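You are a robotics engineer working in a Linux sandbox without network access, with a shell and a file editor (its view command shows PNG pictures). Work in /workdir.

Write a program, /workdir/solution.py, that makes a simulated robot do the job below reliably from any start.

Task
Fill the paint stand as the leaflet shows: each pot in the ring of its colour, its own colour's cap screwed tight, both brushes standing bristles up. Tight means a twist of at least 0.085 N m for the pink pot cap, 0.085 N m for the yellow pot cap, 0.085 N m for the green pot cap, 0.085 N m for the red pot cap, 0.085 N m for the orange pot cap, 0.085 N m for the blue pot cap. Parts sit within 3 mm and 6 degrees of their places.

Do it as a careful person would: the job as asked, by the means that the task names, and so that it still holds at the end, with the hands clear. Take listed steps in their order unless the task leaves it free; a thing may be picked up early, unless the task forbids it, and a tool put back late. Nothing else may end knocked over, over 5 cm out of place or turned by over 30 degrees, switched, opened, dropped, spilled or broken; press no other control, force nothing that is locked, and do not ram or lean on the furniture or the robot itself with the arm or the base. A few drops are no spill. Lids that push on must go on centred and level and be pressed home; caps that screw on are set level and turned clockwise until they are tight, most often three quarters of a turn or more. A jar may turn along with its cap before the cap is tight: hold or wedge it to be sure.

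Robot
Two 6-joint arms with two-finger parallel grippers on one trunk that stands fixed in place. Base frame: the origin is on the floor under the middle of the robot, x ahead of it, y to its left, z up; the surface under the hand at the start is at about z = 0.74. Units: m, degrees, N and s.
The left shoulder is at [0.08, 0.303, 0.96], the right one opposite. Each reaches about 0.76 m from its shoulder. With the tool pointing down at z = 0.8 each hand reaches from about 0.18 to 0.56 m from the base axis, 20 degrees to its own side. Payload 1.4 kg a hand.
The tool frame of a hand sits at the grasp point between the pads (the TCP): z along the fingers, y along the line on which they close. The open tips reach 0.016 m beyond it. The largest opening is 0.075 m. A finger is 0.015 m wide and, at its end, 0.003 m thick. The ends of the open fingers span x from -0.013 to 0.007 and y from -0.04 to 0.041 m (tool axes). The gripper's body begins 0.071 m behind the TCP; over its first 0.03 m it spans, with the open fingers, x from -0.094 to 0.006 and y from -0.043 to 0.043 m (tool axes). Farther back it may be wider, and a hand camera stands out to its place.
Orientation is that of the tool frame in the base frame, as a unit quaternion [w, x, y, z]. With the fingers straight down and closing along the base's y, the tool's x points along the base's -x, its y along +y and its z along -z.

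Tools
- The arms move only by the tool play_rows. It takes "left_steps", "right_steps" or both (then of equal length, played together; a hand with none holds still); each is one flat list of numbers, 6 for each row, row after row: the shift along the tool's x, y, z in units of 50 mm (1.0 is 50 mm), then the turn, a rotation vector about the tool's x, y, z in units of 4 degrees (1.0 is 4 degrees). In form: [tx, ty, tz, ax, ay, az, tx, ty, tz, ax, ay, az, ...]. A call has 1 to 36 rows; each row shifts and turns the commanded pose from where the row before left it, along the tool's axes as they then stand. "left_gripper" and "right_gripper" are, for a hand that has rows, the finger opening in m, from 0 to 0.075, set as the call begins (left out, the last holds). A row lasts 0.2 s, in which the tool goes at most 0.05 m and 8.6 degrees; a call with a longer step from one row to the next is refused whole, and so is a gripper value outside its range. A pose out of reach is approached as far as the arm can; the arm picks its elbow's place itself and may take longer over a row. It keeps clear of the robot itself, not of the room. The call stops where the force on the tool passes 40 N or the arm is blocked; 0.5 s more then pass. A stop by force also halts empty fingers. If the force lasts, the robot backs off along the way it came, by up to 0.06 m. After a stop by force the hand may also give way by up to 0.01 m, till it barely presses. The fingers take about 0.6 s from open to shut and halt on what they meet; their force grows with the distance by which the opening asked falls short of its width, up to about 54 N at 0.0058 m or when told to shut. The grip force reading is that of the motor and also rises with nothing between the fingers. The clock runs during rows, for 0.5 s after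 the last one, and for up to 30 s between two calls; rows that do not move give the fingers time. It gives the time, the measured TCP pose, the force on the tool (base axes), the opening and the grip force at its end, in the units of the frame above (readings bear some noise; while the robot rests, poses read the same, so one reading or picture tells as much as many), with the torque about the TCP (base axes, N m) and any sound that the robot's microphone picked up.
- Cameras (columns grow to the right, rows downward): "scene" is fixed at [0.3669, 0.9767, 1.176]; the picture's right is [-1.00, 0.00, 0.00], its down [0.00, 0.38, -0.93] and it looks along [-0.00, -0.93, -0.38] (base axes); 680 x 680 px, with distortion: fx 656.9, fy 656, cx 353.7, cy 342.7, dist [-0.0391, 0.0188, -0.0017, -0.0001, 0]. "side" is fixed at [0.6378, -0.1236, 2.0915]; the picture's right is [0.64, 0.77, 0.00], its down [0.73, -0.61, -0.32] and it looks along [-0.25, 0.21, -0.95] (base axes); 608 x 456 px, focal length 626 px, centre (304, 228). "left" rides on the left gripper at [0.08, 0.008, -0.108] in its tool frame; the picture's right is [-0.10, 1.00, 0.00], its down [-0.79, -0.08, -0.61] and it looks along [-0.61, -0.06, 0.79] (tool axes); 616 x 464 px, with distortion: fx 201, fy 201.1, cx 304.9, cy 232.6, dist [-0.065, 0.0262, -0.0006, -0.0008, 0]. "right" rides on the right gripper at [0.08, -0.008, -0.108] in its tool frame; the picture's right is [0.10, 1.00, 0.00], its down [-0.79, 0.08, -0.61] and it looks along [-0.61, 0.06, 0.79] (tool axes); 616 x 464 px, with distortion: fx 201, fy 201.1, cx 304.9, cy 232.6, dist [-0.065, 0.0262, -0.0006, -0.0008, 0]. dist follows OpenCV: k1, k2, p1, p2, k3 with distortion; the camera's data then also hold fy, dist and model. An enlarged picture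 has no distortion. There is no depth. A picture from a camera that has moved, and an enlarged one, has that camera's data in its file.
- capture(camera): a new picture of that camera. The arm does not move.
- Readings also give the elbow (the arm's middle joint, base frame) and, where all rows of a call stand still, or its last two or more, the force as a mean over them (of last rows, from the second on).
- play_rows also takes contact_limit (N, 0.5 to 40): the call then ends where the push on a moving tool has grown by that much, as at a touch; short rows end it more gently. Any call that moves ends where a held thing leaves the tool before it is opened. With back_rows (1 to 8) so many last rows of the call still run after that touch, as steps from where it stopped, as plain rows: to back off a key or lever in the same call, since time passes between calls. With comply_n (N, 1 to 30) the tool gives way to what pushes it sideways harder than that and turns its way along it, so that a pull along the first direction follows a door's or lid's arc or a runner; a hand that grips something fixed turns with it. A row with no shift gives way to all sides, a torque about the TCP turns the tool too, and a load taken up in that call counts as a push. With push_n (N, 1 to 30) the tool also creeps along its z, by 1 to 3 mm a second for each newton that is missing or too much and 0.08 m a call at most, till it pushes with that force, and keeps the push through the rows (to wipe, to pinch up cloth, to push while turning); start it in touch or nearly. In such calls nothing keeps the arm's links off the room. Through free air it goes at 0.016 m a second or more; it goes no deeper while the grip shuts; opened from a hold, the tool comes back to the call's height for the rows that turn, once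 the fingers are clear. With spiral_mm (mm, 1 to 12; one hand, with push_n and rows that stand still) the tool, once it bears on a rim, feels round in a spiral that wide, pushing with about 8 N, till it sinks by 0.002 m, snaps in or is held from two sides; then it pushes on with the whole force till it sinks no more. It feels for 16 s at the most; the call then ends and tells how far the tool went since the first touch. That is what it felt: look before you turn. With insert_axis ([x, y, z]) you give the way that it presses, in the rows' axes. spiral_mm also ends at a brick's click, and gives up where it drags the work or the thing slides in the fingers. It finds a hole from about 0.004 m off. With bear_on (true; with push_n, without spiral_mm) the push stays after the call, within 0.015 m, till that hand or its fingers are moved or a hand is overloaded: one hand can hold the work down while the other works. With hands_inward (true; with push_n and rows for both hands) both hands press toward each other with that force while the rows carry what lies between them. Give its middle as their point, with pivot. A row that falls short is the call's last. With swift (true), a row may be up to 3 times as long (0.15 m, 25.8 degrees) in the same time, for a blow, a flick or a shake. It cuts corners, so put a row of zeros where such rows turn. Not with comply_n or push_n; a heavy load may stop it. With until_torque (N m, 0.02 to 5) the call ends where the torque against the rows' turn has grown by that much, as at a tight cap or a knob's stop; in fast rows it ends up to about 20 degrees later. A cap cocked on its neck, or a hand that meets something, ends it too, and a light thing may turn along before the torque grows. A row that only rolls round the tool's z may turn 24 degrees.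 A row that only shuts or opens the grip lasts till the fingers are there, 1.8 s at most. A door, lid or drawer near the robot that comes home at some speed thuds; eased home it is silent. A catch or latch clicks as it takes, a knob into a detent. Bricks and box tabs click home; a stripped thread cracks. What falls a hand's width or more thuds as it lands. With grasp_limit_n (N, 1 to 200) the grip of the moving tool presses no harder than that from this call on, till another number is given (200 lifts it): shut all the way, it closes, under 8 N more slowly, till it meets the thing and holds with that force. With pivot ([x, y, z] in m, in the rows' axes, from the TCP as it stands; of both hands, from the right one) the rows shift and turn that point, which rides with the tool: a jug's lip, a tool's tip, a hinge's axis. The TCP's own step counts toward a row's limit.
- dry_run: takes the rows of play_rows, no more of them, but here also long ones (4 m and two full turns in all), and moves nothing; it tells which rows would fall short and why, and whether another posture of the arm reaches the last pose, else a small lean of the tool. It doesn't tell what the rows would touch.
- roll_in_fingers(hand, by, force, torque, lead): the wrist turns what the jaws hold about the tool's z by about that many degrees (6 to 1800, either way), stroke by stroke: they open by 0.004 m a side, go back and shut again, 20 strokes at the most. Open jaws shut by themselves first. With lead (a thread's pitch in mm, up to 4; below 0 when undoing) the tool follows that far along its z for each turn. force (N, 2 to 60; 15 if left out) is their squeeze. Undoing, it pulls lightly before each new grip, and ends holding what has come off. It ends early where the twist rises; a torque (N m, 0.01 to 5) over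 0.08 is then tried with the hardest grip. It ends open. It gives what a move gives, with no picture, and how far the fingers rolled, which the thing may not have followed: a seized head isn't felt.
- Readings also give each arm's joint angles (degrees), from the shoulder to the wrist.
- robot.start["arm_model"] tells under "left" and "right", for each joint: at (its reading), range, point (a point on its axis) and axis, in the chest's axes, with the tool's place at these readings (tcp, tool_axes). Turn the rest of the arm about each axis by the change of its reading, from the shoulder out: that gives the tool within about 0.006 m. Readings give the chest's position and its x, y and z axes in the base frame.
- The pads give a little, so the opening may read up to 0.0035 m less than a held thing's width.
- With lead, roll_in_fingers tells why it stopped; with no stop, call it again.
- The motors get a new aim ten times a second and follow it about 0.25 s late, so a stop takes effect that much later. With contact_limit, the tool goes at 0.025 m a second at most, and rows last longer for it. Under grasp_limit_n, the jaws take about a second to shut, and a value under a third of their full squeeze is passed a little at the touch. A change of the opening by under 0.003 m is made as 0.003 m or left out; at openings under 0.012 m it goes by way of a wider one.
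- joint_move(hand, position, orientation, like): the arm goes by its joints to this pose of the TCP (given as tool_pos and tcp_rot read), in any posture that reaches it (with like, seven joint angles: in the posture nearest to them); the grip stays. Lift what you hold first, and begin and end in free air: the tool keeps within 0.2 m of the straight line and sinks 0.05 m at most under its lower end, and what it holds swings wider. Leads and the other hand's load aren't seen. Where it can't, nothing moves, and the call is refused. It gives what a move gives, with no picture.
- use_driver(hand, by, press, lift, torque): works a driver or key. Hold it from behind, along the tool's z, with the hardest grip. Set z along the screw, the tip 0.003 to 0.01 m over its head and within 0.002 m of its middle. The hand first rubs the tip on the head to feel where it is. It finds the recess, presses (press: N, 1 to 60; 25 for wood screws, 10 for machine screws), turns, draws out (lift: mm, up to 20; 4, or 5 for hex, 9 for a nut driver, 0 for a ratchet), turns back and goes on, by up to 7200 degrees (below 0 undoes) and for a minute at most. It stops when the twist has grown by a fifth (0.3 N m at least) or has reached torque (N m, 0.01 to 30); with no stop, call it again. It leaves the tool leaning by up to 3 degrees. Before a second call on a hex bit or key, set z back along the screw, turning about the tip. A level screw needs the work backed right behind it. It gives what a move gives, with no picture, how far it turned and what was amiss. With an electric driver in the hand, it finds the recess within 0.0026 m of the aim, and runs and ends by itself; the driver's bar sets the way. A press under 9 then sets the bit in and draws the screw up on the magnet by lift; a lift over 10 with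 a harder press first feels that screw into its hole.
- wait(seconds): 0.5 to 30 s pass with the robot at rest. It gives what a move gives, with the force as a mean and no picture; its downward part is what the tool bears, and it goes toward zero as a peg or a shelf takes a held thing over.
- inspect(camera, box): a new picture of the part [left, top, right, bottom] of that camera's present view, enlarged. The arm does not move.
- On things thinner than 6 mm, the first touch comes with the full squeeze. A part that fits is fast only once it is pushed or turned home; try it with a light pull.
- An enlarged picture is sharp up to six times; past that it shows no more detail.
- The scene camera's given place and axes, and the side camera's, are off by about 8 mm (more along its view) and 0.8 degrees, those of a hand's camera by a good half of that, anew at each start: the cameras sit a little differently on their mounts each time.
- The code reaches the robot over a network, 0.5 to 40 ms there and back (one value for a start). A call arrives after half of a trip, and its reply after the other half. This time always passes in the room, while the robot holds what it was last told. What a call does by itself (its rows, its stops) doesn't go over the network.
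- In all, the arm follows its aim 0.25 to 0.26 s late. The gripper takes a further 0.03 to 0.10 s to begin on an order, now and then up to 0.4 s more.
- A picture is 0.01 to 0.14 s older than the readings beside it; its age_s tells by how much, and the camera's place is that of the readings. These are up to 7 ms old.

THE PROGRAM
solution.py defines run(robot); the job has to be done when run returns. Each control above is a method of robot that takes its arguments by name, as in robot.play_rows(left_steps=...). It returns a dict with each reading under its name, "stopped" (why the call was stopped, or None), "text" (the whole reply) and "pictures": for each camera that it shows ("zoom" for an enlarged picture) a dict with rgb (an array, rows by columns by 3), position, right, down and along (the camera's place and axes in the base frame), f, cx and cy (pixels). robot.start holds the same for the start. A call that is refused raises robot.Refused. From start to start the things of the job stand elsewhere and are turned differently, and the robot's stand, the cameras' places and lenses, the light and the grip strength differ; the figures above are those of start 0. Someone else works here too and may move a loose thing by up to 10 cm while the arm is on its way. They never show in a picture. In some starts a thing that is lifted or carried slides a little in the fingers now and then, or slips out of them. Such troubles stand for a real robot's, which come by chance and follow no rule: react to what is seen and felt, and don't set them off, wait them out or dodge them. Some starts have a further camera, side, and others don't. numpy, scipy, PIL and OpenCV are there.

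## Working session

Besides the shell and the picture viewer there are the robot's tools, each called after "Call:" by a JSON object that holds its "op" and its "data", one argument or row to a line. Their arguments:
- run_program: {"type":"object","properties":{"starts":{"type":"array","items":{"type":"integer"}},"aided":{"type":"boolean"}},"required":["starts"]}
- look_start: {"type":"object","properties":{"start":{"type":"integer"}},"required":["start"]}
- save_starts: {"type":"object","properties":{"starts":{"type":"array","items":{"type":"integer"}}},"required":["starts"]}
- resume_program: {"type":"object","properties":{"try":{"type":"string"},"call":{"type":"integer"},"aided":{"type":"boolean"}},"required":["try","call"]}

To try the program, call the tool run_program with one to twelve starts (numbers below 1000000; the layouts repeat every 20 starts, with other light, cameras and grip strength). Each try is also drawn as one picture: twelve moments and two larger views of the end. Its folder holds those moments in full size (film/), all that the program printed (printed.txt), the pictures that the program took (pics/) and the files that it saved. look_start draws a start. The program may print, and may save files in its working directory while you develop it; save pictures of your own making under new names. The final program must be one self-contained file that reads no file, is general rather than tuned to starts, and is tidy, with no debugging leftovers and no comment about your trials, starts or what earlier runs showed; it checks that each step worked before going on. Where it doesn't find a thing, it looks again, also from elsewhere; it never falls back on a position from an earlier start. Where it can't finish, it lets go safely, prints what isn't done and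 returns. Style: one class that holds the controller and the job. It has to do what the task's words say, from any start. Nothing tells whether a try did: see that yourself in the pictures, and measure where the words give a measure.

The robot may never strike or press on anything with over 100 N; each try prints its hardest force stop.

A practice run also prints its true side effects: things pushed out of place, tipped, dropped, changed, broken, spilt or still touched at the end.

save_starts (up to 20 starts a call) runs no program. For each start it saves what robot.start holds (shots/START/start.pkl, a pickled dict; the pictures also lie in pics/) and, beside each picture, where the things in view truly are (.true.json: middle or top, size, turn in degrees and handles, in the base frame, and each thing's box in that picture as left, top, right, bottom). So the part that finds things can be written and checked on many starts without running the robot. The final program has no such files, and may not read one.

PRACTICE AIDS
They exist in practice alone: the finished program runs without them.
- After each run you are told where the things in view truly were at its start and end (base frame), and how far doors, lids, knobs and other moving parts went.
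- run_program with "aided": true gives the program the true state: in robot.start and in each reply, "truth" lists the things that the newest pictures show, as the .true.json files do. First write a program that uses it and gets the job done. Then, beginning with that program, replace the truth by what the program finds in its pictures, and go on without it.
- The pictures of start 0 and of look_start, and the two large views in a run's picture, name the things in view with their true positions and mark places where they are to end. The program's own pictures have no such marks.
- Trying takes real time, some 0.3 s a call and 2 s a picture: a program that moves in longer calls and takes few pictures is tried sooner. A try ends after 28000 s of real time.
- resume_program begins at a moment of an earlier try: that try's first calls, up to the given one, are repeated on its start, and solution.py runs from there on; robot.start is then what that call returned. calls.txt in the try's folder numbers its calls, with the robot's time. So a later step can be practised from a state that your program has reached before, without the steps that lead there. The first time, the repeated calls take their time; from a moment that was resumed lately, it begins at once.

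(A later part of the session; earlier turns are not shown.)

```bash
cd /workdir && cat src/20_vision.py src/30_parts.py
```

```text
# ---------------------------------------------------------------- pictures

def make_view(picture, p, R, cast=None):
    """A picture with its lens, its colour cast and the best known place and axes of its camera."""
    return SimpleNamespace(rgb=picture["rgb"].astype(np.float32), p=p, R=R, cast=cast,
                           f=np.array([picture["f"], picture.get("fy", picture["f"])]),
                           centre=np.array([picture["cx"], picture["cy"]]) - 0.5,
                           dist=np.array(picture.get("dist", np.zeros(5)))[:4])


def pixels(view, points):
    """Pixels of points that are given in the camera's frame."""
    depth = np.maximum(points[..., 2], 1e-3)
    x, y = np.clip(points[..., 0] / depth, -4, 4), np.clip(points[..., 1] / depth, -4, 4)
    k1, k2, p1, p2 = view.dist
    r2 = x * x + y * y
    gain = 1 + k1 * r2 + k2 * r2 * r2
    return np.stack([x * gain + 2 * p1 * x * y + p2 * (r2 + 2 * x * x),
                     y * gain + p1 * (r2 + 2 * y * y) + 2 * p2 * x * y], -1) * view.f + view.centre


def project(view, points):
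    return pixels(view, (points - view.p) @ view.R)


def sample(view, uv):
    """The colours at these pixels; black outside the picture."""
    grid = uv.astype(np.float32).reshape(-1, uv.shape[-2], 2)
    return cv2.remap(view.rgb, grid, None, cv2.INTER_LINEAR).reshape(*uv.shape[:-1], 3)


def chroma(rgb):
    """Red and blue over green, as logarithms: brightness drops out, a colour cast is a shift."""
    level = np.log(rgb + 8.0)
    return np.stack([level[..., 0] - level[..., 1], level[..., 2] - level[..., 1]], -1)


def wood_chroma(view):
    rgb = view.rgb[::4, ::4].reshape(-1, 3)
    tints, wood = chroma(rgb[(rgb[:, 1] > 60) & (rgb[:, 0] < 250)]), WOOD
    for radius in (0.2, 0.12, 0.08):
        near = tints[norm(tints - wood) < radius]
        if len(near) > 100:
            wood = np.median(near, 0)
    return wood


def along_hue(tints, degrees):
    """How far tints go along a hue, and how far they lie beside it."""
    c, s = np.cos(degrees * DEG), np.sin(degrees * DEG)
    return tints @ [c, s], np.abs(tints @ [-s, c])


def circle(count):
    angles = np.arange(count) * 2 * np.pi / count
    return np.stack([np.cos(angles), np.sin(angles), np.zeros(count)], 1)


def find_edges(view, uv, normals, reach, gap, fits):
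    """Looks along each normal for the sharpest step whose two sides pass fits(before, after).

    reach and gap are in pixels. Gives each step's distance from uv, NaN where there is none."""
    count, index = len(uv), np.arange(61)[None]
    half = np.broadcast_to(reach + gap, count)[:, None]
    spacing = half / 30
    colours = sample(view, uv[:, None] + ((index - 30) * spacing)[..., None] * normals[:, None])
    side = np.maximum(np.round(np.broadcast_to(gap, count)[:, None] / spacing).astype(int), 1)
    rows = np.arange(count)[:, None]
    before, after = colours[rows, np.clip(index - side, 0, 60)], colours[rows, np.clip(index + side, 0, 60)]
    valid = fits(before, after) & (index >= side) & (index <= 60 - side)
    valid &= (before.max(-1) > 0) & (after.max(-1) > 0)
    strength = norm(gaussian_filter1d(colours, 1.5, axis=1, order=1)) * valid
    best = strength.argmax(1)[:, None]
    a, b = before[rows, best], after[rows, best]
    share = ((colours - b) * (a - b)).sum(-1) / (((a - b) ** 2).sum(-1) + 1)
    offset = best - side - 30.5 + (share * (np.abs(index - best) <= side)).sum(1, keepdims=True)
    return np.where(strength.max(1) > 0, (offset * spacing)[:, 0], np.nan)


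def outline_normals(view, points, tangents, outward):
    """Pixels of outline points (camera frame), their outward normals and the pixels per metre."""
    uv = pixels(view, points)
    along = pixels(view, points + 1e-4 * tangents) - uv
    normals = unit(np.stack([along[:, 1], -along[:, 0]], 1))
    scale = (normals * (pixels(view, points + 1e-4 * outward) - uv)).sum(1) / 1e-4
    return uv, normals * np.sign(scale)[:, None], np.abs(scale)


def ring_mask(rgb, wood, colour):
    along, beside = along_hue(chroma(rgb) - wood, RING_HUE[colour])
    return (along > (0.45 if colour == "blue" else 0.28)) & (beside < 0.45 * along) & (rgb.max(-1) > 45)


def ring_scores(rgb, wood, colour, step):
    """For a picture of the stand's plane: how much each place looks like that ring's middle."""
    size = int(0.03 / step)
    radius = np.hypot(*np.mgrid[-size:size + 1, -size:size + 1]) * step
    band = (radius > RING_INNER) & (radius < RING_OUTER)
    rest = (radius < RING_INNER - 3 * MM) | ((radius > RING_OUTER + 2 * MM) & (radius < 0.03))
    kernel = (band / band.sum() - rest / rest.sum()).astype(np.float32)
    mask = ring_mask(rgb, wood, colour).astype(np.float32)
    return cv2.filter2D(mask, -1, kernel, borderType=cv2.BORDER_CONSTANT)


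def spot_stand(view):
    """The stand's rough place (x, y, turn) and how well its rings match, from any view."""
    step = 2.5 * MM
    xs, ys = np.arange(0.15, 0.85, step), np.arange(-0.4, 0.45, step)
    grid = np.stack([*np.meshgrid(xs, ys), np.full((len(ys), len(xs)), STAND_Z)], -1)
    rgb, wood = sample(view, project(view, grid)), wood_chroma(view)
    scores = {colour: cv2.dilate(np.maximum(ring_scores(rgb, wood, colour, step), 0), np.ones((5, 5)))
              for colour in WELLS}
    best = (0.0, None)
    for turn in np.arange(0, 360, 4) * DEG:
        total = 0
        for colour, well in WELLS.items():
            shift = np.c_[np.eye(2), -rot_z(turn)[:2, :2] @ well / step]
            total = total + cv2.warpAffine(scores[colour], shift, (len(xs), len(ys)))
        total = cv2.GaussianBlur(total, (0, 0), 1.5)
        row, column = np.unravel_index(total.argmax(), total.shape)
        if total[row, column] > best[0]:
            best = (total[row, column], np.array([xs[column], ys[row], turn]))
    return best


def match_rings(view, R, t, wood):
    """Shifts the stand's pose in the camera's frame till the rings lie on their colours."""
    step = 2 * MM
    x, y = np.meshgrid(np.arange(-70, 71) * step, np.arange(-55, 56) * step)
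    grid = np.stack([x, y, 0 * x], -1)
    uv = pixels(view, grid @ R.T + t)
    rgb, model, seen = sample(view, uv), [], []
    for colour, (wx, wy) in WELLS.items():
        scores = ring_scores(rgb, wood, colour, step) * (np.hypot(x - wx, y - wy) < 0.035)
        peak = np.unravel_index(scores.argmax(), scores.shape)
        if scores[peak] > 0.25:
            model.append([wx, wy, 0])
            seen.append(uv[peak])
    if len(model) < 2:
        return R, t

    def misses(d):
        off = pixels(view, model @ (rot(d[:3]) @ R).T + t + d[3:]) - seen
        return np.r_[off.ravel() * 150 / view.f[0], d[:3] / 0.04, d[3:] / 0.01]

    d = least_squares(misses, np.zeros(6), loss="soft_l1").x
    return rot(d[:3]) @ R, t + d[3:]


def ring_edges(view, R, t, reach, wood):
    """Points of the rings' edges: in the stand's frame, in the picture, and their normals."""
    spokes, found = circle(48), []
    for colour, well in WELLS.items():
        def fits(ring, beyond):
            return (ring_mask(ring, wood, colour) & (norm(chroma(beyond) - wood) < 0.27)
                    & (beyond.sum(-1) > 0.8 * ring.sum(-1)) & (beyond.min(-1) > 25))

        for radius, sign, gap in ((RING_OUTER, 1, 2 * MM), (RING_INNER, -1, MM)):
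            model = np.r_[well, 0] + radius * spokes
            points = model @ R.T + t
            uv, normals, scale = outline_normals(view, points, np.cross(UP, spokes) @ R.T, sign * spokes @ R.T)
            offset = find_edges(view, uv, normals, np.clip(reach * scale, 2, 40), np.clip(gap * scale, 1.2, 4), fits)
            keep = ~np.isnan(offset) & (points[:, 2] > 0.02) & (scale > 330)
            found.append(np.c_[model, uv + (offset[:, None] + 0.35) * normals, normals][keep])
    return np.vstack(found)


def fit_stand(view, place, axes, rough):
    """The stand's pose in the camera's frame, with the fit's information matrix, or None."""
    R, t, wood = view.R.T @ axes, view.R.T @ (place - view.p), wood_chroma(view)
    if rough:
        R, t = match_rings(view, R, t, wood)
    for reach, scale in ((4 * MM, 2.0), (2 * MM, 1.0), (MM, 0.5)):
        edges = ring_edges(view, R, t, reach, wood)
        if len(edges) < 40:
            return None

        def misses(d):
            off = pixels(view, edges[:, :3] @ (rot(d[:3]) @ R).T + t + d[3:]) - edges[:, 3:5]
            return np.r_[(off * edges[:, 5:]).sum(1), d[:3] / 0.05, d[3:] / 0.02]

        fit = least_squares(misses, np.zeros(6), loss="cauchy", f_scale=scale, x_scale=[1, 1, 1, 0.1, 0.1, 0.1])
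        R, t = rot(fit.x[:3]) @ R, t + fit.x[3:]
    good = np.abs(fit.fun[:-6]) < 0.8
    if good.sum() < 40 or good.mean() < 0.55:
        return None
    return R, t, fit.jac.T @ fit.jac


def find_tip(view, guess, ahead):
    """The pixel of a fingertip's end near the guess; ahead is the way that the finger points."""
    size = int(view.f[0] * 0.1)
    across = np.array([-ahead[1], ahead[0]])
    a, b = np.mgrid[-size:size + 1, -size:size + 1]
    rgb = cv2.GaussianBlur(sample(view, guess - a[..., None] * ahead + b[..., None] * across), (0, 0), 0.8)
    level = rgb.max(-1)
    dark = np.percentile(level[-size // 3:], 10)
    light = np.percentile(level[:size], 70)
    mask = cv2.morphologyEx((level < dark + 0.4 * (light - dark)).astype(np.uint8), cv2.MORPH_OPEN, np.ones((5, 5)))
    labels = cv2.connectedComponents(mask)[1]
    if light < 2 * dark or not labels[-1].any():
        return None
    finger = labels == np.bincount(labels[-1][labels[-1] > 0]).argmax()
    top, millimetre = finger.any(1).argmax(), view.f[0] / 145
    columns = np.nonzero(finger[top + 1:top + int(1.5 * millimetre)])[1]
    if top == 0 or not len(columns) or np.ptp(columns) > 6 * millimetre:
        return None
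    return guess + (size - top + 0.5) * ahead + (columns.mean() - size) * across



def paint_mask(rgb, cast, colour, lenient=False):
    hue, least = PAINTS[colour]
    along, beside = along_hue(chroma(rgb) - cast, hue)
    return (along > least * (0.8 if lenient else 1)) & (beside < along * (0.45 if lenient else 0.3))


def plan_view(view, height, centre, half, step):
    """The picture laid flat on a level plane: the plane's points and their colours."""
    offsets = np.arange(-half, half, step)
    x, y = np.meshgrid(centre[0] + offsets, centre[1] + offsets)
    grid = np.stack([x, y, np.full_like(x, height)], -1)
    ahead = ((grid - view.p) @ view.R)[..., 2:] > 0.02
    return grid, sample(view, project(view, grid)) * ahead


def ring_mean(mask, inner, outer, step, weight=None):
    """For each pixel, the mean of a mask over a ring round it; weight is a function of the direction."""
    size = int(outer / step) + 1
    y, x = np.mgrid[-size:size + 1, -size:size + 1] * step
    band = (np.hypot(x, y) >= inner) & (np.hypot(x, y) <= outer)
    kernel = band / band.sum() * (weight(np.arctan2(y, x)) if weight else 1)
    return cv2.filter2D(mask.astype(np.float32), -1, kernel.astype(np.float32), borderType=cv2.BORDER_CONSTANT)


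def spot_upright(view, kind, colours, floor, centre, half):
    """For each colour, the best match for a pot or cap that stands at this height: score and foot."""
    step = 1.25 * MM
    grid, rgb = plan_view(view, floor + LENGTH[kind], centre, half, step)
    away, seen = unit((grid - view.p)[..., :2]), rgb.max(-1) > 0
    whole = ring_mean(seen, 0, 0.018, step) > 0.97
    dark = rgb.max(-1) < 0.4 * np.percentile(view.rgb[::4, ::4].max(-1), 80)
    found = {}
    for colour in colours:
        paint = paint_mask(rgb, view.cast, colour)
        if kind == "pot":
            # The mouth is all paint; beyond it and beside it there is none.
            beyond = [ring_mean(paint, 0.016, 0.02, step, weight) for weight in (None, np.cos, np.sin)]
            score = ring_mean(paint, 0, 0.0135, step) - beyond[0] - beyond[1] * away[..., 0] - beyond[2] * away[..., 1]
        else:
            black = dark & (norm(chroma(rgb) - view.cast) < 0.4)
            label = np.minimum(ring_mean(paint, 0, 0.0115, step) / 0.35, 1) * ring_mean(~black, 0, 0.0105, step)
            score = label * ring_mean(black, 0.0128, 0.015, step)
        peak = np.unravel_index((score * whole).argmax(), score.shape)
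        found[colour] = (score[peak] * whole[peak], grid[peak] - LENGTH[kind] * UP)
    return found


def spot_brushes(view, height, centre, half):
    """The foot and axis of each brush that lies at this height."""
    step = 1.25 * MM
    grid, rgb = plan_view(view, height, centre, half, step)
    mask = cv2.morphologyEx(paint_mask(rgb, view.cast, "purple").astype(np.uint8), cv2.MORPH_OPEN, np.ones((3, 3)))
    count, labels = cv2.connectedComponents(mask)
    found = []
    for label in range(1, count):
        points = grid[labels == label]
        if not 700 < len(points) * (step / MM) ** 2 < 2500:
            continue
        middle = points.mean(0)
        axis, across = np.linalg.svd(points - middle, full_matrices=False)[2][:2]
        along = (points - middle) @ axis
        if not 0.07 < np.ptp(along) < 0.11 or np.ptp((points - middle) @ across) > 0.03:
            continue

        def stands_out(sign):
            line = middle + np.outer(sign * np.linspace(0.055, 0.085, 12), axis)
            strips = np.log(sample(view, project(view, line + np.array([-0.013, 0, 0.013])[:, None, None] * across)) + 8)
            return np.minimum(norm(strips[1] - strips[0]), norm(strips[1] - strips[2])).mean()

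        axis = axis * max((1, -1), key=stands_out)
        found.append((middle - 0.044 * axis, axis))
    return found


def outline(kind, foot, axis):
    """A part's lines as seen from the origin: its frame, then rows of (point, tangent, outward, line)."""
    toward = unit(axis * (foot @ axis) - foot)
    frame = np.c_[toward, np.cross(axis, toward), axis]
    radius, low, high = np.array(SIDES[kind]) * MM
    grazing = np.arccos(min(radius / (-foot @ toward), 0.95))
    rows = []
    for index, (r, height, half) in enumerate(CIRCLES[kind]):
        spokes = circle(56)
        near = spokes[:, 0] > np.cos(grazing)
        spokes = spokes[{"whole": near | ~near, "far": ~near}.get(half, near)]
        outward = spokes * (half != "band") + UP * {"whole": 0, "near": -1}.get(half, 1)
        rows.append(np.c_[(r * spokes + height * UP) * MM, np.cross(UP, spokes), unit(outward), np.full(len(spokes), index)])
    for side in (facing(grazing), facing(-grazing)):
        rows.append([np.r_[radius * side + height * UP, UP, side, -1]
                     for height in np.linspace(low, high, int((high - low) / (2 * MM)) + 2)])
    return frame, np.vstack(rows)


def edge_test(view, kind, colour, lines):
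    """Tells from the colours inside and outside whether a step is one of these lines of a part."""
    def fits(inside, outside):
        first = (lines == 0)[:, None]
        if kind == "cap":
            ratio = (inside.max(-1) + 6) / (outside.max(-1) + 6)
            plain = norm(chroma(inside) - view.cast) < 0.5
            return np.where(first, (ratio > 1.3) & (norm(chroma(outside) - view.cast) < 0.5), plain & (ratio < 0.65))
        painted = paint_mask(inside, view.cast, colour, True) & ~paint_mask(outside, view.cast, colour, True)
        return painted if kind == "brush" else np.where(first, painted, norm(inside - outside) > 10)
    return fits


def fit_part(view, kind, colour, foot, axis, slack, lean, reach=3 * MM):
    """Matches a part's lines with a picture, from a guess. Gives its foot and axis, or None.

    slack is how far the foot may be off along the base's axes, lean how far the axis may be."""
    guess, upright = (foot - view.p) @ view.R, axis @ view.R
    d, sideways = np.zeros(5), outline(kind, guess, upright)[0][:, :2]
    for reach, scale in ((reach, 0.8 * MM), (1.5 * MM, 0.3 * MM), (0.8 * MM, 0.15 * MM)):
        turn = rot(sideways @ d[3:])
        frame, rows = outline(kind, guess + d[:3], turn @ upright)
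        points, tangents, outward = (rows[:, first:first + 3] @ frame.T for first in (0, 3, 6))
        uv, normals, density = outline_normals(view, guess + d[:3] + points, tangents, outward)
        sharpness = view.f[0] / norm(guess + d[:3] + points)
        gap = np.clip(0.7 * MM * np.maximum(density, 0.4 * sharpness), 1.2, 5)
        offset = find_edges(view, uv, normals, np.maximum(reach * sharpness, 1.5), gap, edge_test(view, kind, colour, rows[:, 9]))
        seen = ~np.isnan(offset)
        if seen.sum() < 15:
            return None
        model, found = points[seen] @ turn, (uv + offset[:, None] * normals)[seen]

        def misses(d):
            off = pixels(view, guess + d[:3] + model @ rot(sideways @ d[3:]).T) - found
            return (off * normals[seen]).sum(1) / sharpness[seen]

        def costs(d):
            relative = misses(d) / scale
            return np.r_[0.35 * np.sign(relative) * np.sqrt(np.log1p(relative ** 2)), view.R @ d[:3] / slack, d[3:] / lean]

        d = least_squares(costs, d, x_scale=[MM, MM, MM, DEG, DEG]).x
    good = np.zeros(len(rows), bool)
    good[seen] = np.abs(misses(d)) < 0.35 * MM
    view.dbg = (rows, uv, normals, offset, sharpness, good, seen, misses(d))  #DBG
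    if good[rows[:, 9] == (-1 if kind == "brush" else 0)].mean() < 0.45:
        return None
    return view.p + view.R @ (guess + d[:3]), view.R @ rot(sideways @ d[3:]) @ upright
```

```bash
cd /workdir && cat src/40_control.py src/50_plan.py
```

```text
class Setback(Exception):
    """A step did not work and has to be tried again."""


class PaintStandJob:
    """The controller of both arms and the job that it does."""

    def __init__(self, robot):
        self.robot = robot
        self.now = robot.start
        self.aim, self.mount, self.lens = {}, {}, {}
        for hand in HANDS:
            p, R = self.aim[hand] = read_pose(robot.start, hand)
            picture = robot.start["pictures"][hand]
            axes = Rotation.from_matrix(np.c_[picture["right"], picture["down"], picture["along"]]).as_matrix()
            self.mount[hand] = (R.T @ (picture["position"] - p), R.T @ axes)
            self.lens[hand] = make_view(picture, None, None)
        self.parts = [make_part(kind, colour) for kind in ("pot", "cap") for colour in WELLS]
        self.parts += [make_part("brush", "purple") for _ in BRUSH_HOLES]
        self.stand_found = False
        self.parked = dict.fromkeys(HANDS, False)
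        # What is learnt from the rings: 18 errors of each arm, then the stand's x, y and turn.
        arm = np.r_[[0.5 * DEG] + [1.5 * DEG] * 5, [0, 0.1 * DEG, 0.3 * DEG, 0.3 * DEG, 0.3 * DEG, 0],
                    [4 * MM] * 3, DEG, DEG, 2 * DEG]
        self.state = np.zeros(39)
        self.doubt = np.diag(np.r_[arm, arm, 0.05, 0.05, 0.3] ** 2)

    # ------------------------------------------------------------ where things are

    def errors(self, hand, state=None):
        first = 18 * HANDS.index(hand)
        return (self.state if state is None else state)[first:first + 18]

    def joints(self, hand):
        return read_joints(self.now, hand)

    def pose(self, hand):
        """The true place and axes of the fingers."""
        return bent_pose(hand, self.joints(hand), self.errors(hand))

    def joints_for(self, hand, p, R, margin=1.5 * DEG):
        """The joint readings at which the fingers truly take this pose, or None."""
        read_p, read_R = p, R
        for _ in range(4):
            q = inverse(hand, read_p, read_R, -10 * DEG)
            if q is None:
                read_p = read_p + 0.01 * unit(BASE[hand] - read_p)
                continue
            true_p, true_R = bent_pose(hand, q, self.errors(hand))
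            read_p, read_R = read_p + p - true_p, R @ true_R.T @ read_R
        return None if q is None else inverse(hand, read_p, read_R, margin)

    def stand(self, state=None):
        x, y, turn = (self.state if state is None else state)[36:]
        return np.array([x, y, STAND_Z]), rot_z(turn)

    def on_stand(self, spot, height=0.0):
        place, axes = self.stand()
        return place + axes @ np.r_[spot, height]

    def load(self, hand):
        return next((part for part in self.parts if part.hand == hand), None)

    def held_pose(self, hand):
        """The true foot and axis of what a hand holds."""
        (p, R), part = self.pose(hand), self.load(hand)
        return p + R @ part.held_foot, R @ part.held_axis

    def clearance(self, hand, p, R, opening, target=None):
        """How far the hand stays from all but its target; with no target, its load counts too."""
        balls, load = hand_balls(p, R, opening), self.load(hand)
        fingers = np.arange(len(balls)) < 2 * len(FINGER_BALLS)
        gaps = [np.where(fingers & (target is not None), 1.0, balls[:, 2] - TRAY_RIM_Z - balls[:, 3])]
        if load and not target:
            line = load.held_foot + np.outer(np.linspace(0, LENGTH[load.kind], 9), load.held_axis)
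            balls = np.vstack([balls, np.c_[p + line @ R.T, np.full(9, RADIUS[load.kind])]])
        centres, radii = balls[:, :3], balls[:, 3]
        gaps.append(norm(np.maximum(centres[:, ::2] - [BEAM_X, BEAM_Z], 0)) - radii)
        if self.stand_found:
            place, axes = self.stand()
            local = (centres - place) @ axes
            gap = norm(np.maximum(np.c_[np.abs(local[:, :2]) - STAND_HALF, local[:, 2]], 0)) - radii
            gaps.append(gap[~fingers | (local[:, 2] < 0)] if target else gap)
        for part in self.parts:
            near_target = target and part.colour == target.colour and part.placed and part.kind != "brush"
            if part.foot is not None and not part.hand and part is not target and not near_target:
                gaps.append(distance_to_part(centres, part.kind, part.foot, part.axis) - radii)
        return np.concatenate(gaps).min()

    # ------------------------------------------------------------ moving

    def play(self, hand, path, **options):
        """Plays joint positions, one a row, and keeps track of the commanded pose."""
        (p, R), rows, aims = self.aim[hand], [], []
        for q in path:
            next_p, next_R = forward(hand, q)[:2]
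            parts = int(max(norm(next_p - p) / 0.045, norm(rotvec(R.T @ next_R)) / (8 * DEG))) + 1
            for left in range(parts, 0, -1):
                shift = np.round(R.T @ (next_p - p) / left, 4)
                turn = np.round(rotvec(R.T @ next_R) / DEG / left, 2)
                p, R = p + R @ shift, R @ rot(turn * DEG)
                rows.append(np.r_[shift / 0.05, turn / 4])
                aims.append((p, R))
        for first in range(0, len(rows), 36):
            self.now = self.robot.play_rows(**{hand + "_steps": np.ravel(rows[first:first + 36]).tolist()}, **options)
            self.aim[hand] = aims[:first + 36][-1]
            if self.now["stopped"]:
                self.aim[hand] = read_pose(self.now, hand)
                return False
        return True

    def aimed_joints(self, hand):
        q = inverse(hand, *self.aim[hand], -10 * DEG)
        return self.joints(hand) if q is None else q

    def line(self, hand, p, R, speed):
        """Joint positions along the straight way from here to a true pose."""
        start_p, start_R = self.pose(hand)
        turn = rotvec(R @ start_R.T)
        count = int(np.ceil(max(norm(p - start_p) / (0.2 * speed), norm(turn) / (6 * DEG), 1)))
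        path = [self.joints_for(hand, start_p + (p - start_p) * s, rot(turn * s) @ start_R)
                for s in np.arange(1, count + 1) / count]
        return None if any(q is None for q in path) else path

    def follow(self, hand, path, rest=1, **options):
        """Follows joint positions, leading each moving joint by what friction holds it back."""
        here = self.joints(hand)
        lead, led = np.clip(self.aimed_joints(hand) - here, -JOINT_LAG, JOINT_LAG), []
        for q in path:
            moving = np.abs(q - here) > 0.08 * DEG
            lead = np.where(moving, np.sign(q - here) * JOINT_LAG, lead * 0.5)
            here = np.where(moving, q, here)
            led.append(q + lead)
        return self.play(hand, led + led[-1:] * rest, **options)

    def move(self, hand, p, R, speed=0.15, **options):
        path = self.line(hand, p, R, speed)
        if path is None:
            raise Setback(f"the {hand} hand cannot reach {np.round(p, 3)}")
        return self.follow(hand, path, **options)

    def above(self, hand, p, R, height):
        """The joints for a pose raised to this height, and drawn toward easy reach if it must be."""
        easy = BASE[hand] + 0.35 * facing(bearing(hand, p))
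        for share in np.arange(0, 1, 0.05):
            q = self.joints_for(hand, np.r_[(p + share * (easy - p))[:2], max(p[2], height)], R)
            if q is not None and (q[2] > 28 * DEG or p[2] >= height):
                return q
        return None

    def travel(self, hand, p, R):
        """Goes to a true pose over everything on the table, no higher than is needed."""
        if not self.parked[other(hand)] and not self.load(other(hand)):
            self.park(other(hand))
        self.cross(hand, p, R)

    def cross(self, hand, p, R):
        goal, opening = self.joints_for(hand, p, R), self.now[hand + "_width"]
        for height in np.arange(0.83, 1.1, 0.025):
            up, over = self.above(hand, *self.pose(hand), height), self.above(hand, p, R, height)
            if goal is None or up is None or over is None:
                break
            crossing = joint_steps(hand, up, over)
            poses = [bent_pose(hand, q, self.errors(hand)) for q in [up] + crossing]
            if min(self.clearance(hand, *pose, opening) for pose in poses) > 0.018:
                self.parked[hand] = False
                path = joint_steps(hand, self.joints(hand), up) + crossing + joint_steps(hand, over, goal)
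                if not self.follow(hand, path or [goal], rest=2):
                    raise Setback(f"the {hand} hand met something on its way")
                return
        raise Setback(f"the {hand} hand has no free way to {np.round(p, 3)}")

    def park(self, hand):
        outward = np.sign(BASE[hand][1]) * 45 * DEG
        self.cross(hand, BASE[hand] + 0.3 * facing(outward), tool(outward, EASY_TILT))
        self.parked[hand] = True

    def grip(self, hand, opening, force=200, rows=5):
        self.now = self.robot.play_rows(**{hand + "_steps": [0.0] * 6 * rows, hand + "_gripper": opening},
                                        grasp_limit_n=force)
        return self.now[hand + "_width"]

    # ------------------------------------------------------------ looking

    def camera(self, hand):
        (p, R), (offset, axes) = self.pose(hand), self.mount[hand]
        return p + R @ offset, R @ axes

    def look(self, hand, points=None, margin=12):
        """A picture from a hand's camera, enlarged round these points if some are given."""
        p, R = self.camera(hand)
        if points is None:
            return make_view(self.robot.capture(camera=hand)["pictures"][hand], p, R)
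        size = np.array(self.lens[hand].rgb.shape[1::-1])
        uv = np.clip(pixels(self.lens[hand], (np.array(points) - p) @ R), 0, size)
        share = np.clip(((np.ptp(uv, axis=0) + 2 * margin) / size).max(), 1 / 5.5, 0.7)
        corner = np.clip((uv.min(0) + uv.max(0) - share * size) / 2, 0, size * (1 - share))
        box = [int(v) for v in np.r_[corner, corner + share * size]]
        return make_view(self.robot.inspect(camera=hand, box=box)["pictures"]["zoom"], p, R)

    def find_fingertips(self, hand):
        """Finds where the camera truly sits, from the fingertips at several openings."""
        tips = []
        for opening in (0.075, 0.055, 0.035, 0.02):
            width = self.grip(hand, opening, rows=3)
            p, R = self.pose(hand)
            corners = [TIP_CORNER * [1, side, 1] + [0, side * width / 2, 0] for side in (-1, 1)]
            view = self.look(hand, [p + R @ corner for corner in corners], 22)
            for corner in corners:
                guess, behind = project(view, p + np.array([corner, corner - [0, 0, 0.01]]) @ R.T)
                found = find_tip(view, guess, unit(guess - behind))
                if found is not None:
                    tips.append((view, corner, found))
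        offset, axes = self.mount[hand]

        def misses(shift):
            return np.ravel([(pixels(view, (corner - offset - shift) @ axes) - found) * 145 / view.f[0]
                             for view, corner, found in tips])

        if len(tips) < 5:
            return False
        fit = least_squares(misses, np.zeros(3), loss="cauchy", f_scale=0.2, x_scale=MM)
        print("TIPS", hand, fit.x * 1e3, np.round(fit.fun, 2))  #DBG
        if np.sum(norm(fit.fun.reshape(-1, 2)) < 0.5) < 5 or norm(fit.x) > 0.018:
            return False
        self.mount[hand] = (offset + fit.x, axes)
        return True

    def learn(self, hand, view, rough=False):
        """Fits the rings in a view and refines the arm's errors and the stand's place."""
        fit = fit_stand(view, *self.stand(), rough)
        if fit is None:
            return None
        seen_R, seen_t, information = fit
        q, (offset, axes) = self.joints(hand), self.mount[hand]

        def misses(state):
            (p, R), (place, turn) = bent_pose(hand, q, self.errors(hand, state)), self.stand(state)
            return np.r_[rotvec((R @ axes).T @ turn @ seen_R.T), (R @ axes).T @ (place - p - R @ offset) - seen_t]

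        before = state = self.state
        for _ in range(2):
            miss = misses(state)
            slopes = np.array([(misses(state + 1e-6 * e) - miss) / 1e-6 for e in np.eye(39)]).T
            first = 18 * HANDS.index(hand)
            slack = np.c_[slopes[:, first:first + 6] * 0.07 * DEG, slopes[:, first + 12:first + 15] * 0.3 * MM]
            spread = slopes @ self.doubt @ slopes.T + slack @ slack.T + 4 * np.linalg.inv(information)
            gain = self.doubt @ slopes.T @ np.linalg.inv(spread)
            surprise = miss + slopes @ (before - state)
            state = before - gain @ surprise
        print("LEARN", hand, np.round(surprise[:3] / DEG, 2), np.round(surprise[3:] / MM, 1), round(surprise @ np.linalg.solve(spread, surprise), 1), np.round(state[36:] * [1, 1, 1 / DEG], 4))  #DBG
        self.state, self.doubt = state, self.doubt - gain @ slopes @ self.doubt
        view.p, view.R = self.camera(hand)
        return view.p + view.R @ seen_t, view.R @ seen_R

    def look_at_stand(self, hand, rough=False):
        corners = [self.on_stand((x, y)) for x in (-0.09, 0.09) for y in (-0.06, 0.06)]
        return self.learn(hand, self.look(hand, corners), rough)

    # ------------------------------------------------------------ planning

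    def stance(self, hand, part, foot, axis, grasp, swing=0.0):
        """The cheapest way to stand at a part with this grasp (height, tilt): cost and heading.

        swing is how far the hand has to turn to either side there."""
        height, tilt = grasp
        toward = bearing(hand, foot)
        headings = toward + np.arange(-80, 81, 10) * DEG if axis[2] > 0.7 else [np.arctan2(axis[1], axis[0])]
        best = (np.inf, None)
        for heading in sorted(headings, key=lambda h: abs(h - toward)):
            cost = abs(tilt - EASY_TILT) / (12 * DEG) + abs(wrap(heading - toward)) / (40 * DEG)
            if cost > best[0]:
                break
            elbow, gap = np.inf, np.inf
            for turn, lift in ((0, 0), (0, 0.03), (0, 0.06)) + (((swing, 0), (-swing, 0)) if swing else ()):
                p, R = grasp_pose(foot + lift * UP, axis, height, tilt, heading + turn)
                q = self.joints_for(hand, p, R, 8 * DEG)
                if q is None or (p + R @ self.mount[hand][0])[0] < BEAM_X + 0.01:
                    elbow = 0
                    break
                elbow = min(elbow, q[2])
                gap = min(gap, self.clearance(hand, p, R, OPENING[part.kind], part))
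            if elbow > 30 * DEG and gap > 0:
                cost += max(55 * DEG - elbow, 0) / (8 * DEG) + max(0.014 - gap, 0) / (3 * MM)
                best = min(best, (cost, heading))
        return best

    def stances(self, part, foot, axis=UP, swing=0.0):
        """Cost and heading for each hand and grasp that can work on a part at this place."""
        found = {(hand, grasp): self.stance(hand, part, foot, axis, grasp, swing)
                 for hand in HANDS for grasp in grasps(part.kind)}
        return {way: stance for way, stance in found.items() if stance[1] is not None}
```

```bash
cd /workdir && cat src/10_geometry.py
```

```text
"""Fills the paint stand in the leaflet's order: six pots, six caps, two brushes."""
from types import SimpleNamespace

import cv2
import numpy as np
from scipy.ndimage import gaussian_filter1d
from scipy.optimize import least_squares
from scipy.spatial.transform import Rotation

DEG = np.pi / 180
MM = 0.001
UP = np.array([0.0, 0.0, 1.0])
HANDS = ("left", "right")

# The arms. Joints: base, shoulder, elbow, wrist pitch, wrist yaw, roll.
BASE = {"left": np.array([0.06, 0.3, 0.96]), "right": np.array([0.06, -0.3, 0.96])}
SHOULDER, UPPER_ARM, FOREARM, WRIST = 0.02, 0.264, np.array([0.245, 0.0, 0.06]), 0.074
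WRIST_TO_TCP = np.array([-0.044, 0.0, -0.1663])
TOOL_DOWN = np.diag([-1.0, 1.0, -1.0])
JOINT_RANGE = np.array([[-148, 148], [-88, 118], [14, 175], [-88, 88], [-88, 88], [-118, 118]]) * DEG
JOINT_LAG = np.array([0.25, 0.55, 0.35, 0.25, 0.38, 0.28]) * DEG
BEAM_X, BEAM_Z = 0.175, 0.86
STIFFNESS = np.array([80.0, 80.0, 80.0, 10.0, 10.0, 10.0])

# The hands, in the tool's frame. Balls (x, y, z, radius) cover them; a finger's y counts from its pad.
TIP_CORNER = np.array([5.0, 1.5, 16.0]) * MM
PAD = np.array([-1.0, 0.0, 11.0]) * MM
FINGER_BALLS = np.array([[2, 2, 13, 3], [-4, 2, 13, 3], [1, 3, 3, 5], [-9, 3, 2, 5], [0, 5, -10, 7],
                         [-15, 5, -10, 7], [-2, 7, -25, 9], [-28, 7, -25, 9], [-5, 12, -48, 14],
                         [-50, 9, -45, 13], [-90, 9, -50, 13]]) * MM
BODY_BALLS = np.array([[85, 0, -115, 19], [50, 0, -115, 12], [15, 0, -115, 12], [-15, 0, -85, 25],
                       [-80, 0, -85, 28], [-44, 0, -130, 35]]) * MM

# The stand, in its own frame: the origin is the middle of its top.
TABLE_Z, TRAY_Z, TRAY_RIM_Z, STAND_Z = 0.74, 0.745, 0.76, 0.774
STAND_HALF = np.array([0.145, 0.075])
WELLS = {"green": (0.064, 0.034), "yellow": (0.0, 0.034), "pink": (-0.064, 0.034),
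         "blue": (0.064, -0.034), "orange": (0.0, -0.034), "red": (-0.064, -0.034)}
BRUSH_HOLES = ((0.122, 0.034), (-0.122, 0.034))
FREE_CORNERS = ((0.118, -0.042), (-0.118, -0.042))
RING_OUTER, RING_INNER = 24.55 * MM, 18.1 * MM
RING_HUE = {"pink": 47, "yellow": -87, "green": -162, "red": 10, "orange": -37, "blue": 114}

# The parts are round. Heights on them count from the middle of their foot.
LENGTH = {"pot": 0.036, "cap": 0.012, "brush": 0.136}
RADIUS = {"pot": 0.016, "cap": 0.016, "brush": 0.007}
OPENING = {"pot": 0.048, "cap": 0.046, "brush": 0.032}
WELL_DEPTH, HANDLE_GRIP, FERRULE_GRIP = 0.013, 0.045, 0.098
EASY_TILT = 15 * DEG

# Hue and least saturation of each paint, and the lines on each part that pictures are matched with:
# (radius, height, which half) for circles, (radius, from height, to height) for sides, in millimetres.
PAINTS = {"green": (-138, 0.3), "yellow": (-81, 0.7), "pink": (26, 0.45), "blue": (110, 0.3),
          "orange": (-44, 0.72), "red": (-7, 0.55), "purple": (55, 0.35)}
WOOD = np.array([0.18, -0.29])
CIRCLES = {"pot": ((14.0, 35.5, "far"), (15.3, 0.5, "near")),
           "cap": ((12.0, 12.0, "whole"), (15.3, 11.5, "far"), (15.9, 0.3, "near")),
           "brush": ((5.5, 0.0, "near"), (6.2, 88.0, "band"))}
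SIDES = {"pot": (15.9, 3, 21), "cap": (16.0, 1, 9), "brush": (7.0, 4, 72)}


# ---------------------------------------------------------------- geometry

def rot_x(a):
    c, s = np.cos(a), np.sin(a)
    return np.array([[1, 0, 0], [0, c, -s], [0, s, c]])


def rot_y(a):
    c, s = np.cos(a), np.sin(a)
    return np.array([[c, 0, s], [0, 1, 0], [-s, 0, c]])


def rot_z(a):
    c, s = np.cos(a), np.sin(a)
    return np.array([[c, -s, 0], [s, c, 0], [0, 0, 1]])


def rot(vector):
    return cv2.Rodrigues(np.asarray(vector, float))[0]


def rotvec(matrix):
    return Rotation.from_matrix(matrix).as_rotvec()


def norm(v):
    return np.linalg.norm(v, axis=-1)


def unit(v):
    return v / (norm(v)[..., None] + 1e-12)


def wrap(angle):
    return (angle + np.pi) % (2 * np.pi) - np.pi


def align(a, b):
    """The smallest rotation that takes the direction a to the direction b."""
    axis = np.cross(a, b)
    return rot(unit(axis) * np.arctan2(norm(axis), a @ b))


def tool(heading, tilt):
    """Fingers closing level, facing along heading, tilted forward from straight down."""
    return rot_z(heading) @ rot_y(-tilt) @ TOOL_DOWN


def grasp_pose(foot, axis, height, tilt, heading):
    """The tool's pose with the pads at this height on a part, tilted from the part's axis."""
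    R = align(UP, axis) @ tool(heading, tilt)
    return foot + height * axis - R @ PAD, R


def grasps(kind):
    """The grasps that suit a kind of part: the pads' height on it and the tool's tilt."""
    if kind == "brush":
        return [(FERRULE_GRIP, tilt) for tilt in np.arange(45, 76, 5) * DEG]
    lowest = 0.016 if kind == "pot" else 0.002
    return [(lowest + 0.005 * np.cos(tilt) + 0.007 * np.sin(tilt), tilt) for tilt in np.arange(0, 51, 5) * DEG]


def facing(direction):
    return np.array([np.cos(direction), np.sin(direction), 0.0])


def other(hand):
    return HANDS[1 - HANDS.index(hand)]


def bearing(hand, point):
    return np.arctan2(point[1] - BASE[hand][1], point[0] - BASE[hand][0])


def forward(hand, q):
    """The tool's place and axes, with a point on each joint's axis and that axis."""
    turret = rot_z(q[0])
    shoulder = BASE[hand] + turret[:, 0] * SHOULDER
    elbow = shoulder + (turret @ rot_y(q[1]))[:, 2] * UPPER_ARM
    knuckle = elbow + turret @ rot_y(q[1] + q[2] - np.pi / 2) @ FOREARM
    pitched = turret @ rot_y(q[1] + q[2] + q[3] - np.pi)
    wrist = knuckle - pitched[:, 2] * WRIST
    flange = pitched @ rot_x(q[4]) @ rot_z(q[5])
    points = np.array([BASE[hand], shoulder, elbow, knuckle, wrist, wrist])
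    axes = np.array([UP, turret[:, 1], turret[:, 1], turret[:, 1], pitched[:, 0], flange[:, 2]])
    return wrist + flange @ WRIST_TO_TCP, flange @ TOOL_DOWN, points, axes


def jacobian(hand, q, offset=np.zeros(3)):
    """How the joints move and turn a point that rides with the tool."""
    p, R, points, axes = forward(hand, q)
    return np.vstack([np.cross(axes, p + R @ offset - points).T, axes.T])


def inverse(hand, p, R, margin=0.0):
    """The joint angles for a tool pose, or None where the arm cannot take it."""
    flange = R @ TOOL_DOWN
    w = p - flange @ WRIST_TO_TCP - BASE[hand]
    turret = np.arctan2(w[1], w[0])
    n = rot_z(-turret) @ flange
    pitch = np.arctan2(n[0, 2], n[2, 2])
    out, up = np.hypot(w[0], w[1]) + WRIST * np.sin(pitch) - SHOULDER, w[2] + WRIST * np.cos(pitch)
    fore = np.hypot(FOREARM[0], FOREARM[2])
    cosine = (out ** 2 + up ** 2 - UPPER_ARM ** 2 - fore ** 2) / (2 * UPPER_ARM * fore)
    if abs(cosine) > 1:
        return None
    bend = np.arccos(cosine)
    shoulder = np.arctan2(out, up) - np.arctan2(fore * np.sin(bend), UPPER_ARM + fore * cosine)
    elbow = bend + np.arctan2(FOREARM[2], FOREARM[0])
    q = np.array([turret, shoulder, elbow, pitch + np.pi - shoulder - elbow,
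                  -np.arcsin(np.clip(n[1, 2], -1, 1)), np.arctan2(n[1, 0], n[1, 1])])
    inside = (q > JOINT_RANGE[:, 0] + margin) & (q < JOINT_RANGE[:, 1] - margin)
    return q if inside.all() else None


def joint_steps(hand, start, end):
    """Even steps from one set of joint angles to another, one for each row."""
    way = norm(forward(hand, end)[0] - forward(hand, start)[0])
    count = int(np.ceil(max(way / 0.03, np.abs(end - start).max() / (6 * DEG)) - 0.02))
    return [start + (end - start) * (step + 1) / count for step in range(count)]


def weight_torques(hand, q):
    """Roughly what the arm's weight asks of each joint, less its usual value (N m)."""
    _, R, points, axes = forward(hand, q)
    centres = np.vstack([(points[1:4] + points[2:5]) / 2, points[4] + R[:, 2] * 0.06])
    moments = np.cross(centres[None] - points[:, None], -9.8 * UP) @ axes[:, :, None]
    masses = np.array([[0, 0, 0, 0], [1.2, 1, 0.45, 1], [0, 1, 0.45, 1], [0, 0, 0.45, 1],
                       [0, 0, 0, 1], [0, 0, 0, 0]])
    return (masses * moments[..., 0]).sum(1) - [0, 9.5, 5, 0.4, 0, 0]


def bent_pose(hand, q, errors):
    """Where the fingers truly are, given joint zeros, sag and a fixed offset of the hand."""
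    p, R = forward(hand, q + errors[:6] + errors[6:12] * weight_torques(hand, q))[:2]
    return p + R @ errors[12:15], R @ rot(errors[15:18])


def hand_balls(p, R, opening):
    """Balls that cover both fingers and then the rest of the hand."""
    finger = FINGER_BALLS + [0, opening / 2, 0, 0]
    balls = np.vstack([finger, finger * [1, -1, 1, 1], BODY_BALLS])
    return np.c_[p + balls[:, :3] @ R.T, balls[:, 3]]


def make_part(kind, colour):
    """A part's record: where it lies (foot, axis) or, with hand set, where it sits in that tool's frame."""
    return SimpleNamespace(kind=kind, colour=colour, name=f"{colour} {kind}", placed=False,
                           foot=None, axis=UP, hand=None, held_foot=None, held_axis=None)


def distance_to_part(points, kind, foot, axis):
    along = (points - foot) @ axis
    beside = norm(points - foot - along[:, None] * axis) - RADIUS[kind]
    beyond = np.abs(along - LENGTH[kind] / 2) - LENGTH[kind] / 2
    return np.hypot(np.maximum(beside, 0), np.maximum(beyond, 0))


def read_pose(reply, hand):
    w, x, y, z = reply[hand + "_tcp_rot"]
    return np.array(reply[hand + "_tool_pos"], float), Rotation.from_quat([x, y, z, w]).as_matrix()


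def read_joints(reply, hand):
    """The joint readings, sharpened by the finer reading of the tool's pose."""
    q = (np.array(reply[hand + "_joint angles"])[[0, 1, 3, 4, 5, 6]] - [0, 0, 0, 0, 90, 0]) * DEG
    q *= [-1, 1, 1, 1, 1, 1] if hand == "left" else [1, 1, 1, 1, -1, -1]
    (p, R), (p0, R0) = read_pose(reply, hand), forward(hand, q)[:2]
    weights = np.repeat([1 / (0.08 * MM), 1 / (0.06 * DEG)], 3)
    rows = np.vstack([jacobian(hand, q) * weights[:, None], np.eye(6) / (0.035 * DEG)])
    misses = np.r_[np.r_[p - p0, rotvec(R @ R0.T)] * weights, np.zeros(6)]
    return q + np.linalg.lstsq(rows, misses, rcond=None)[0]
```

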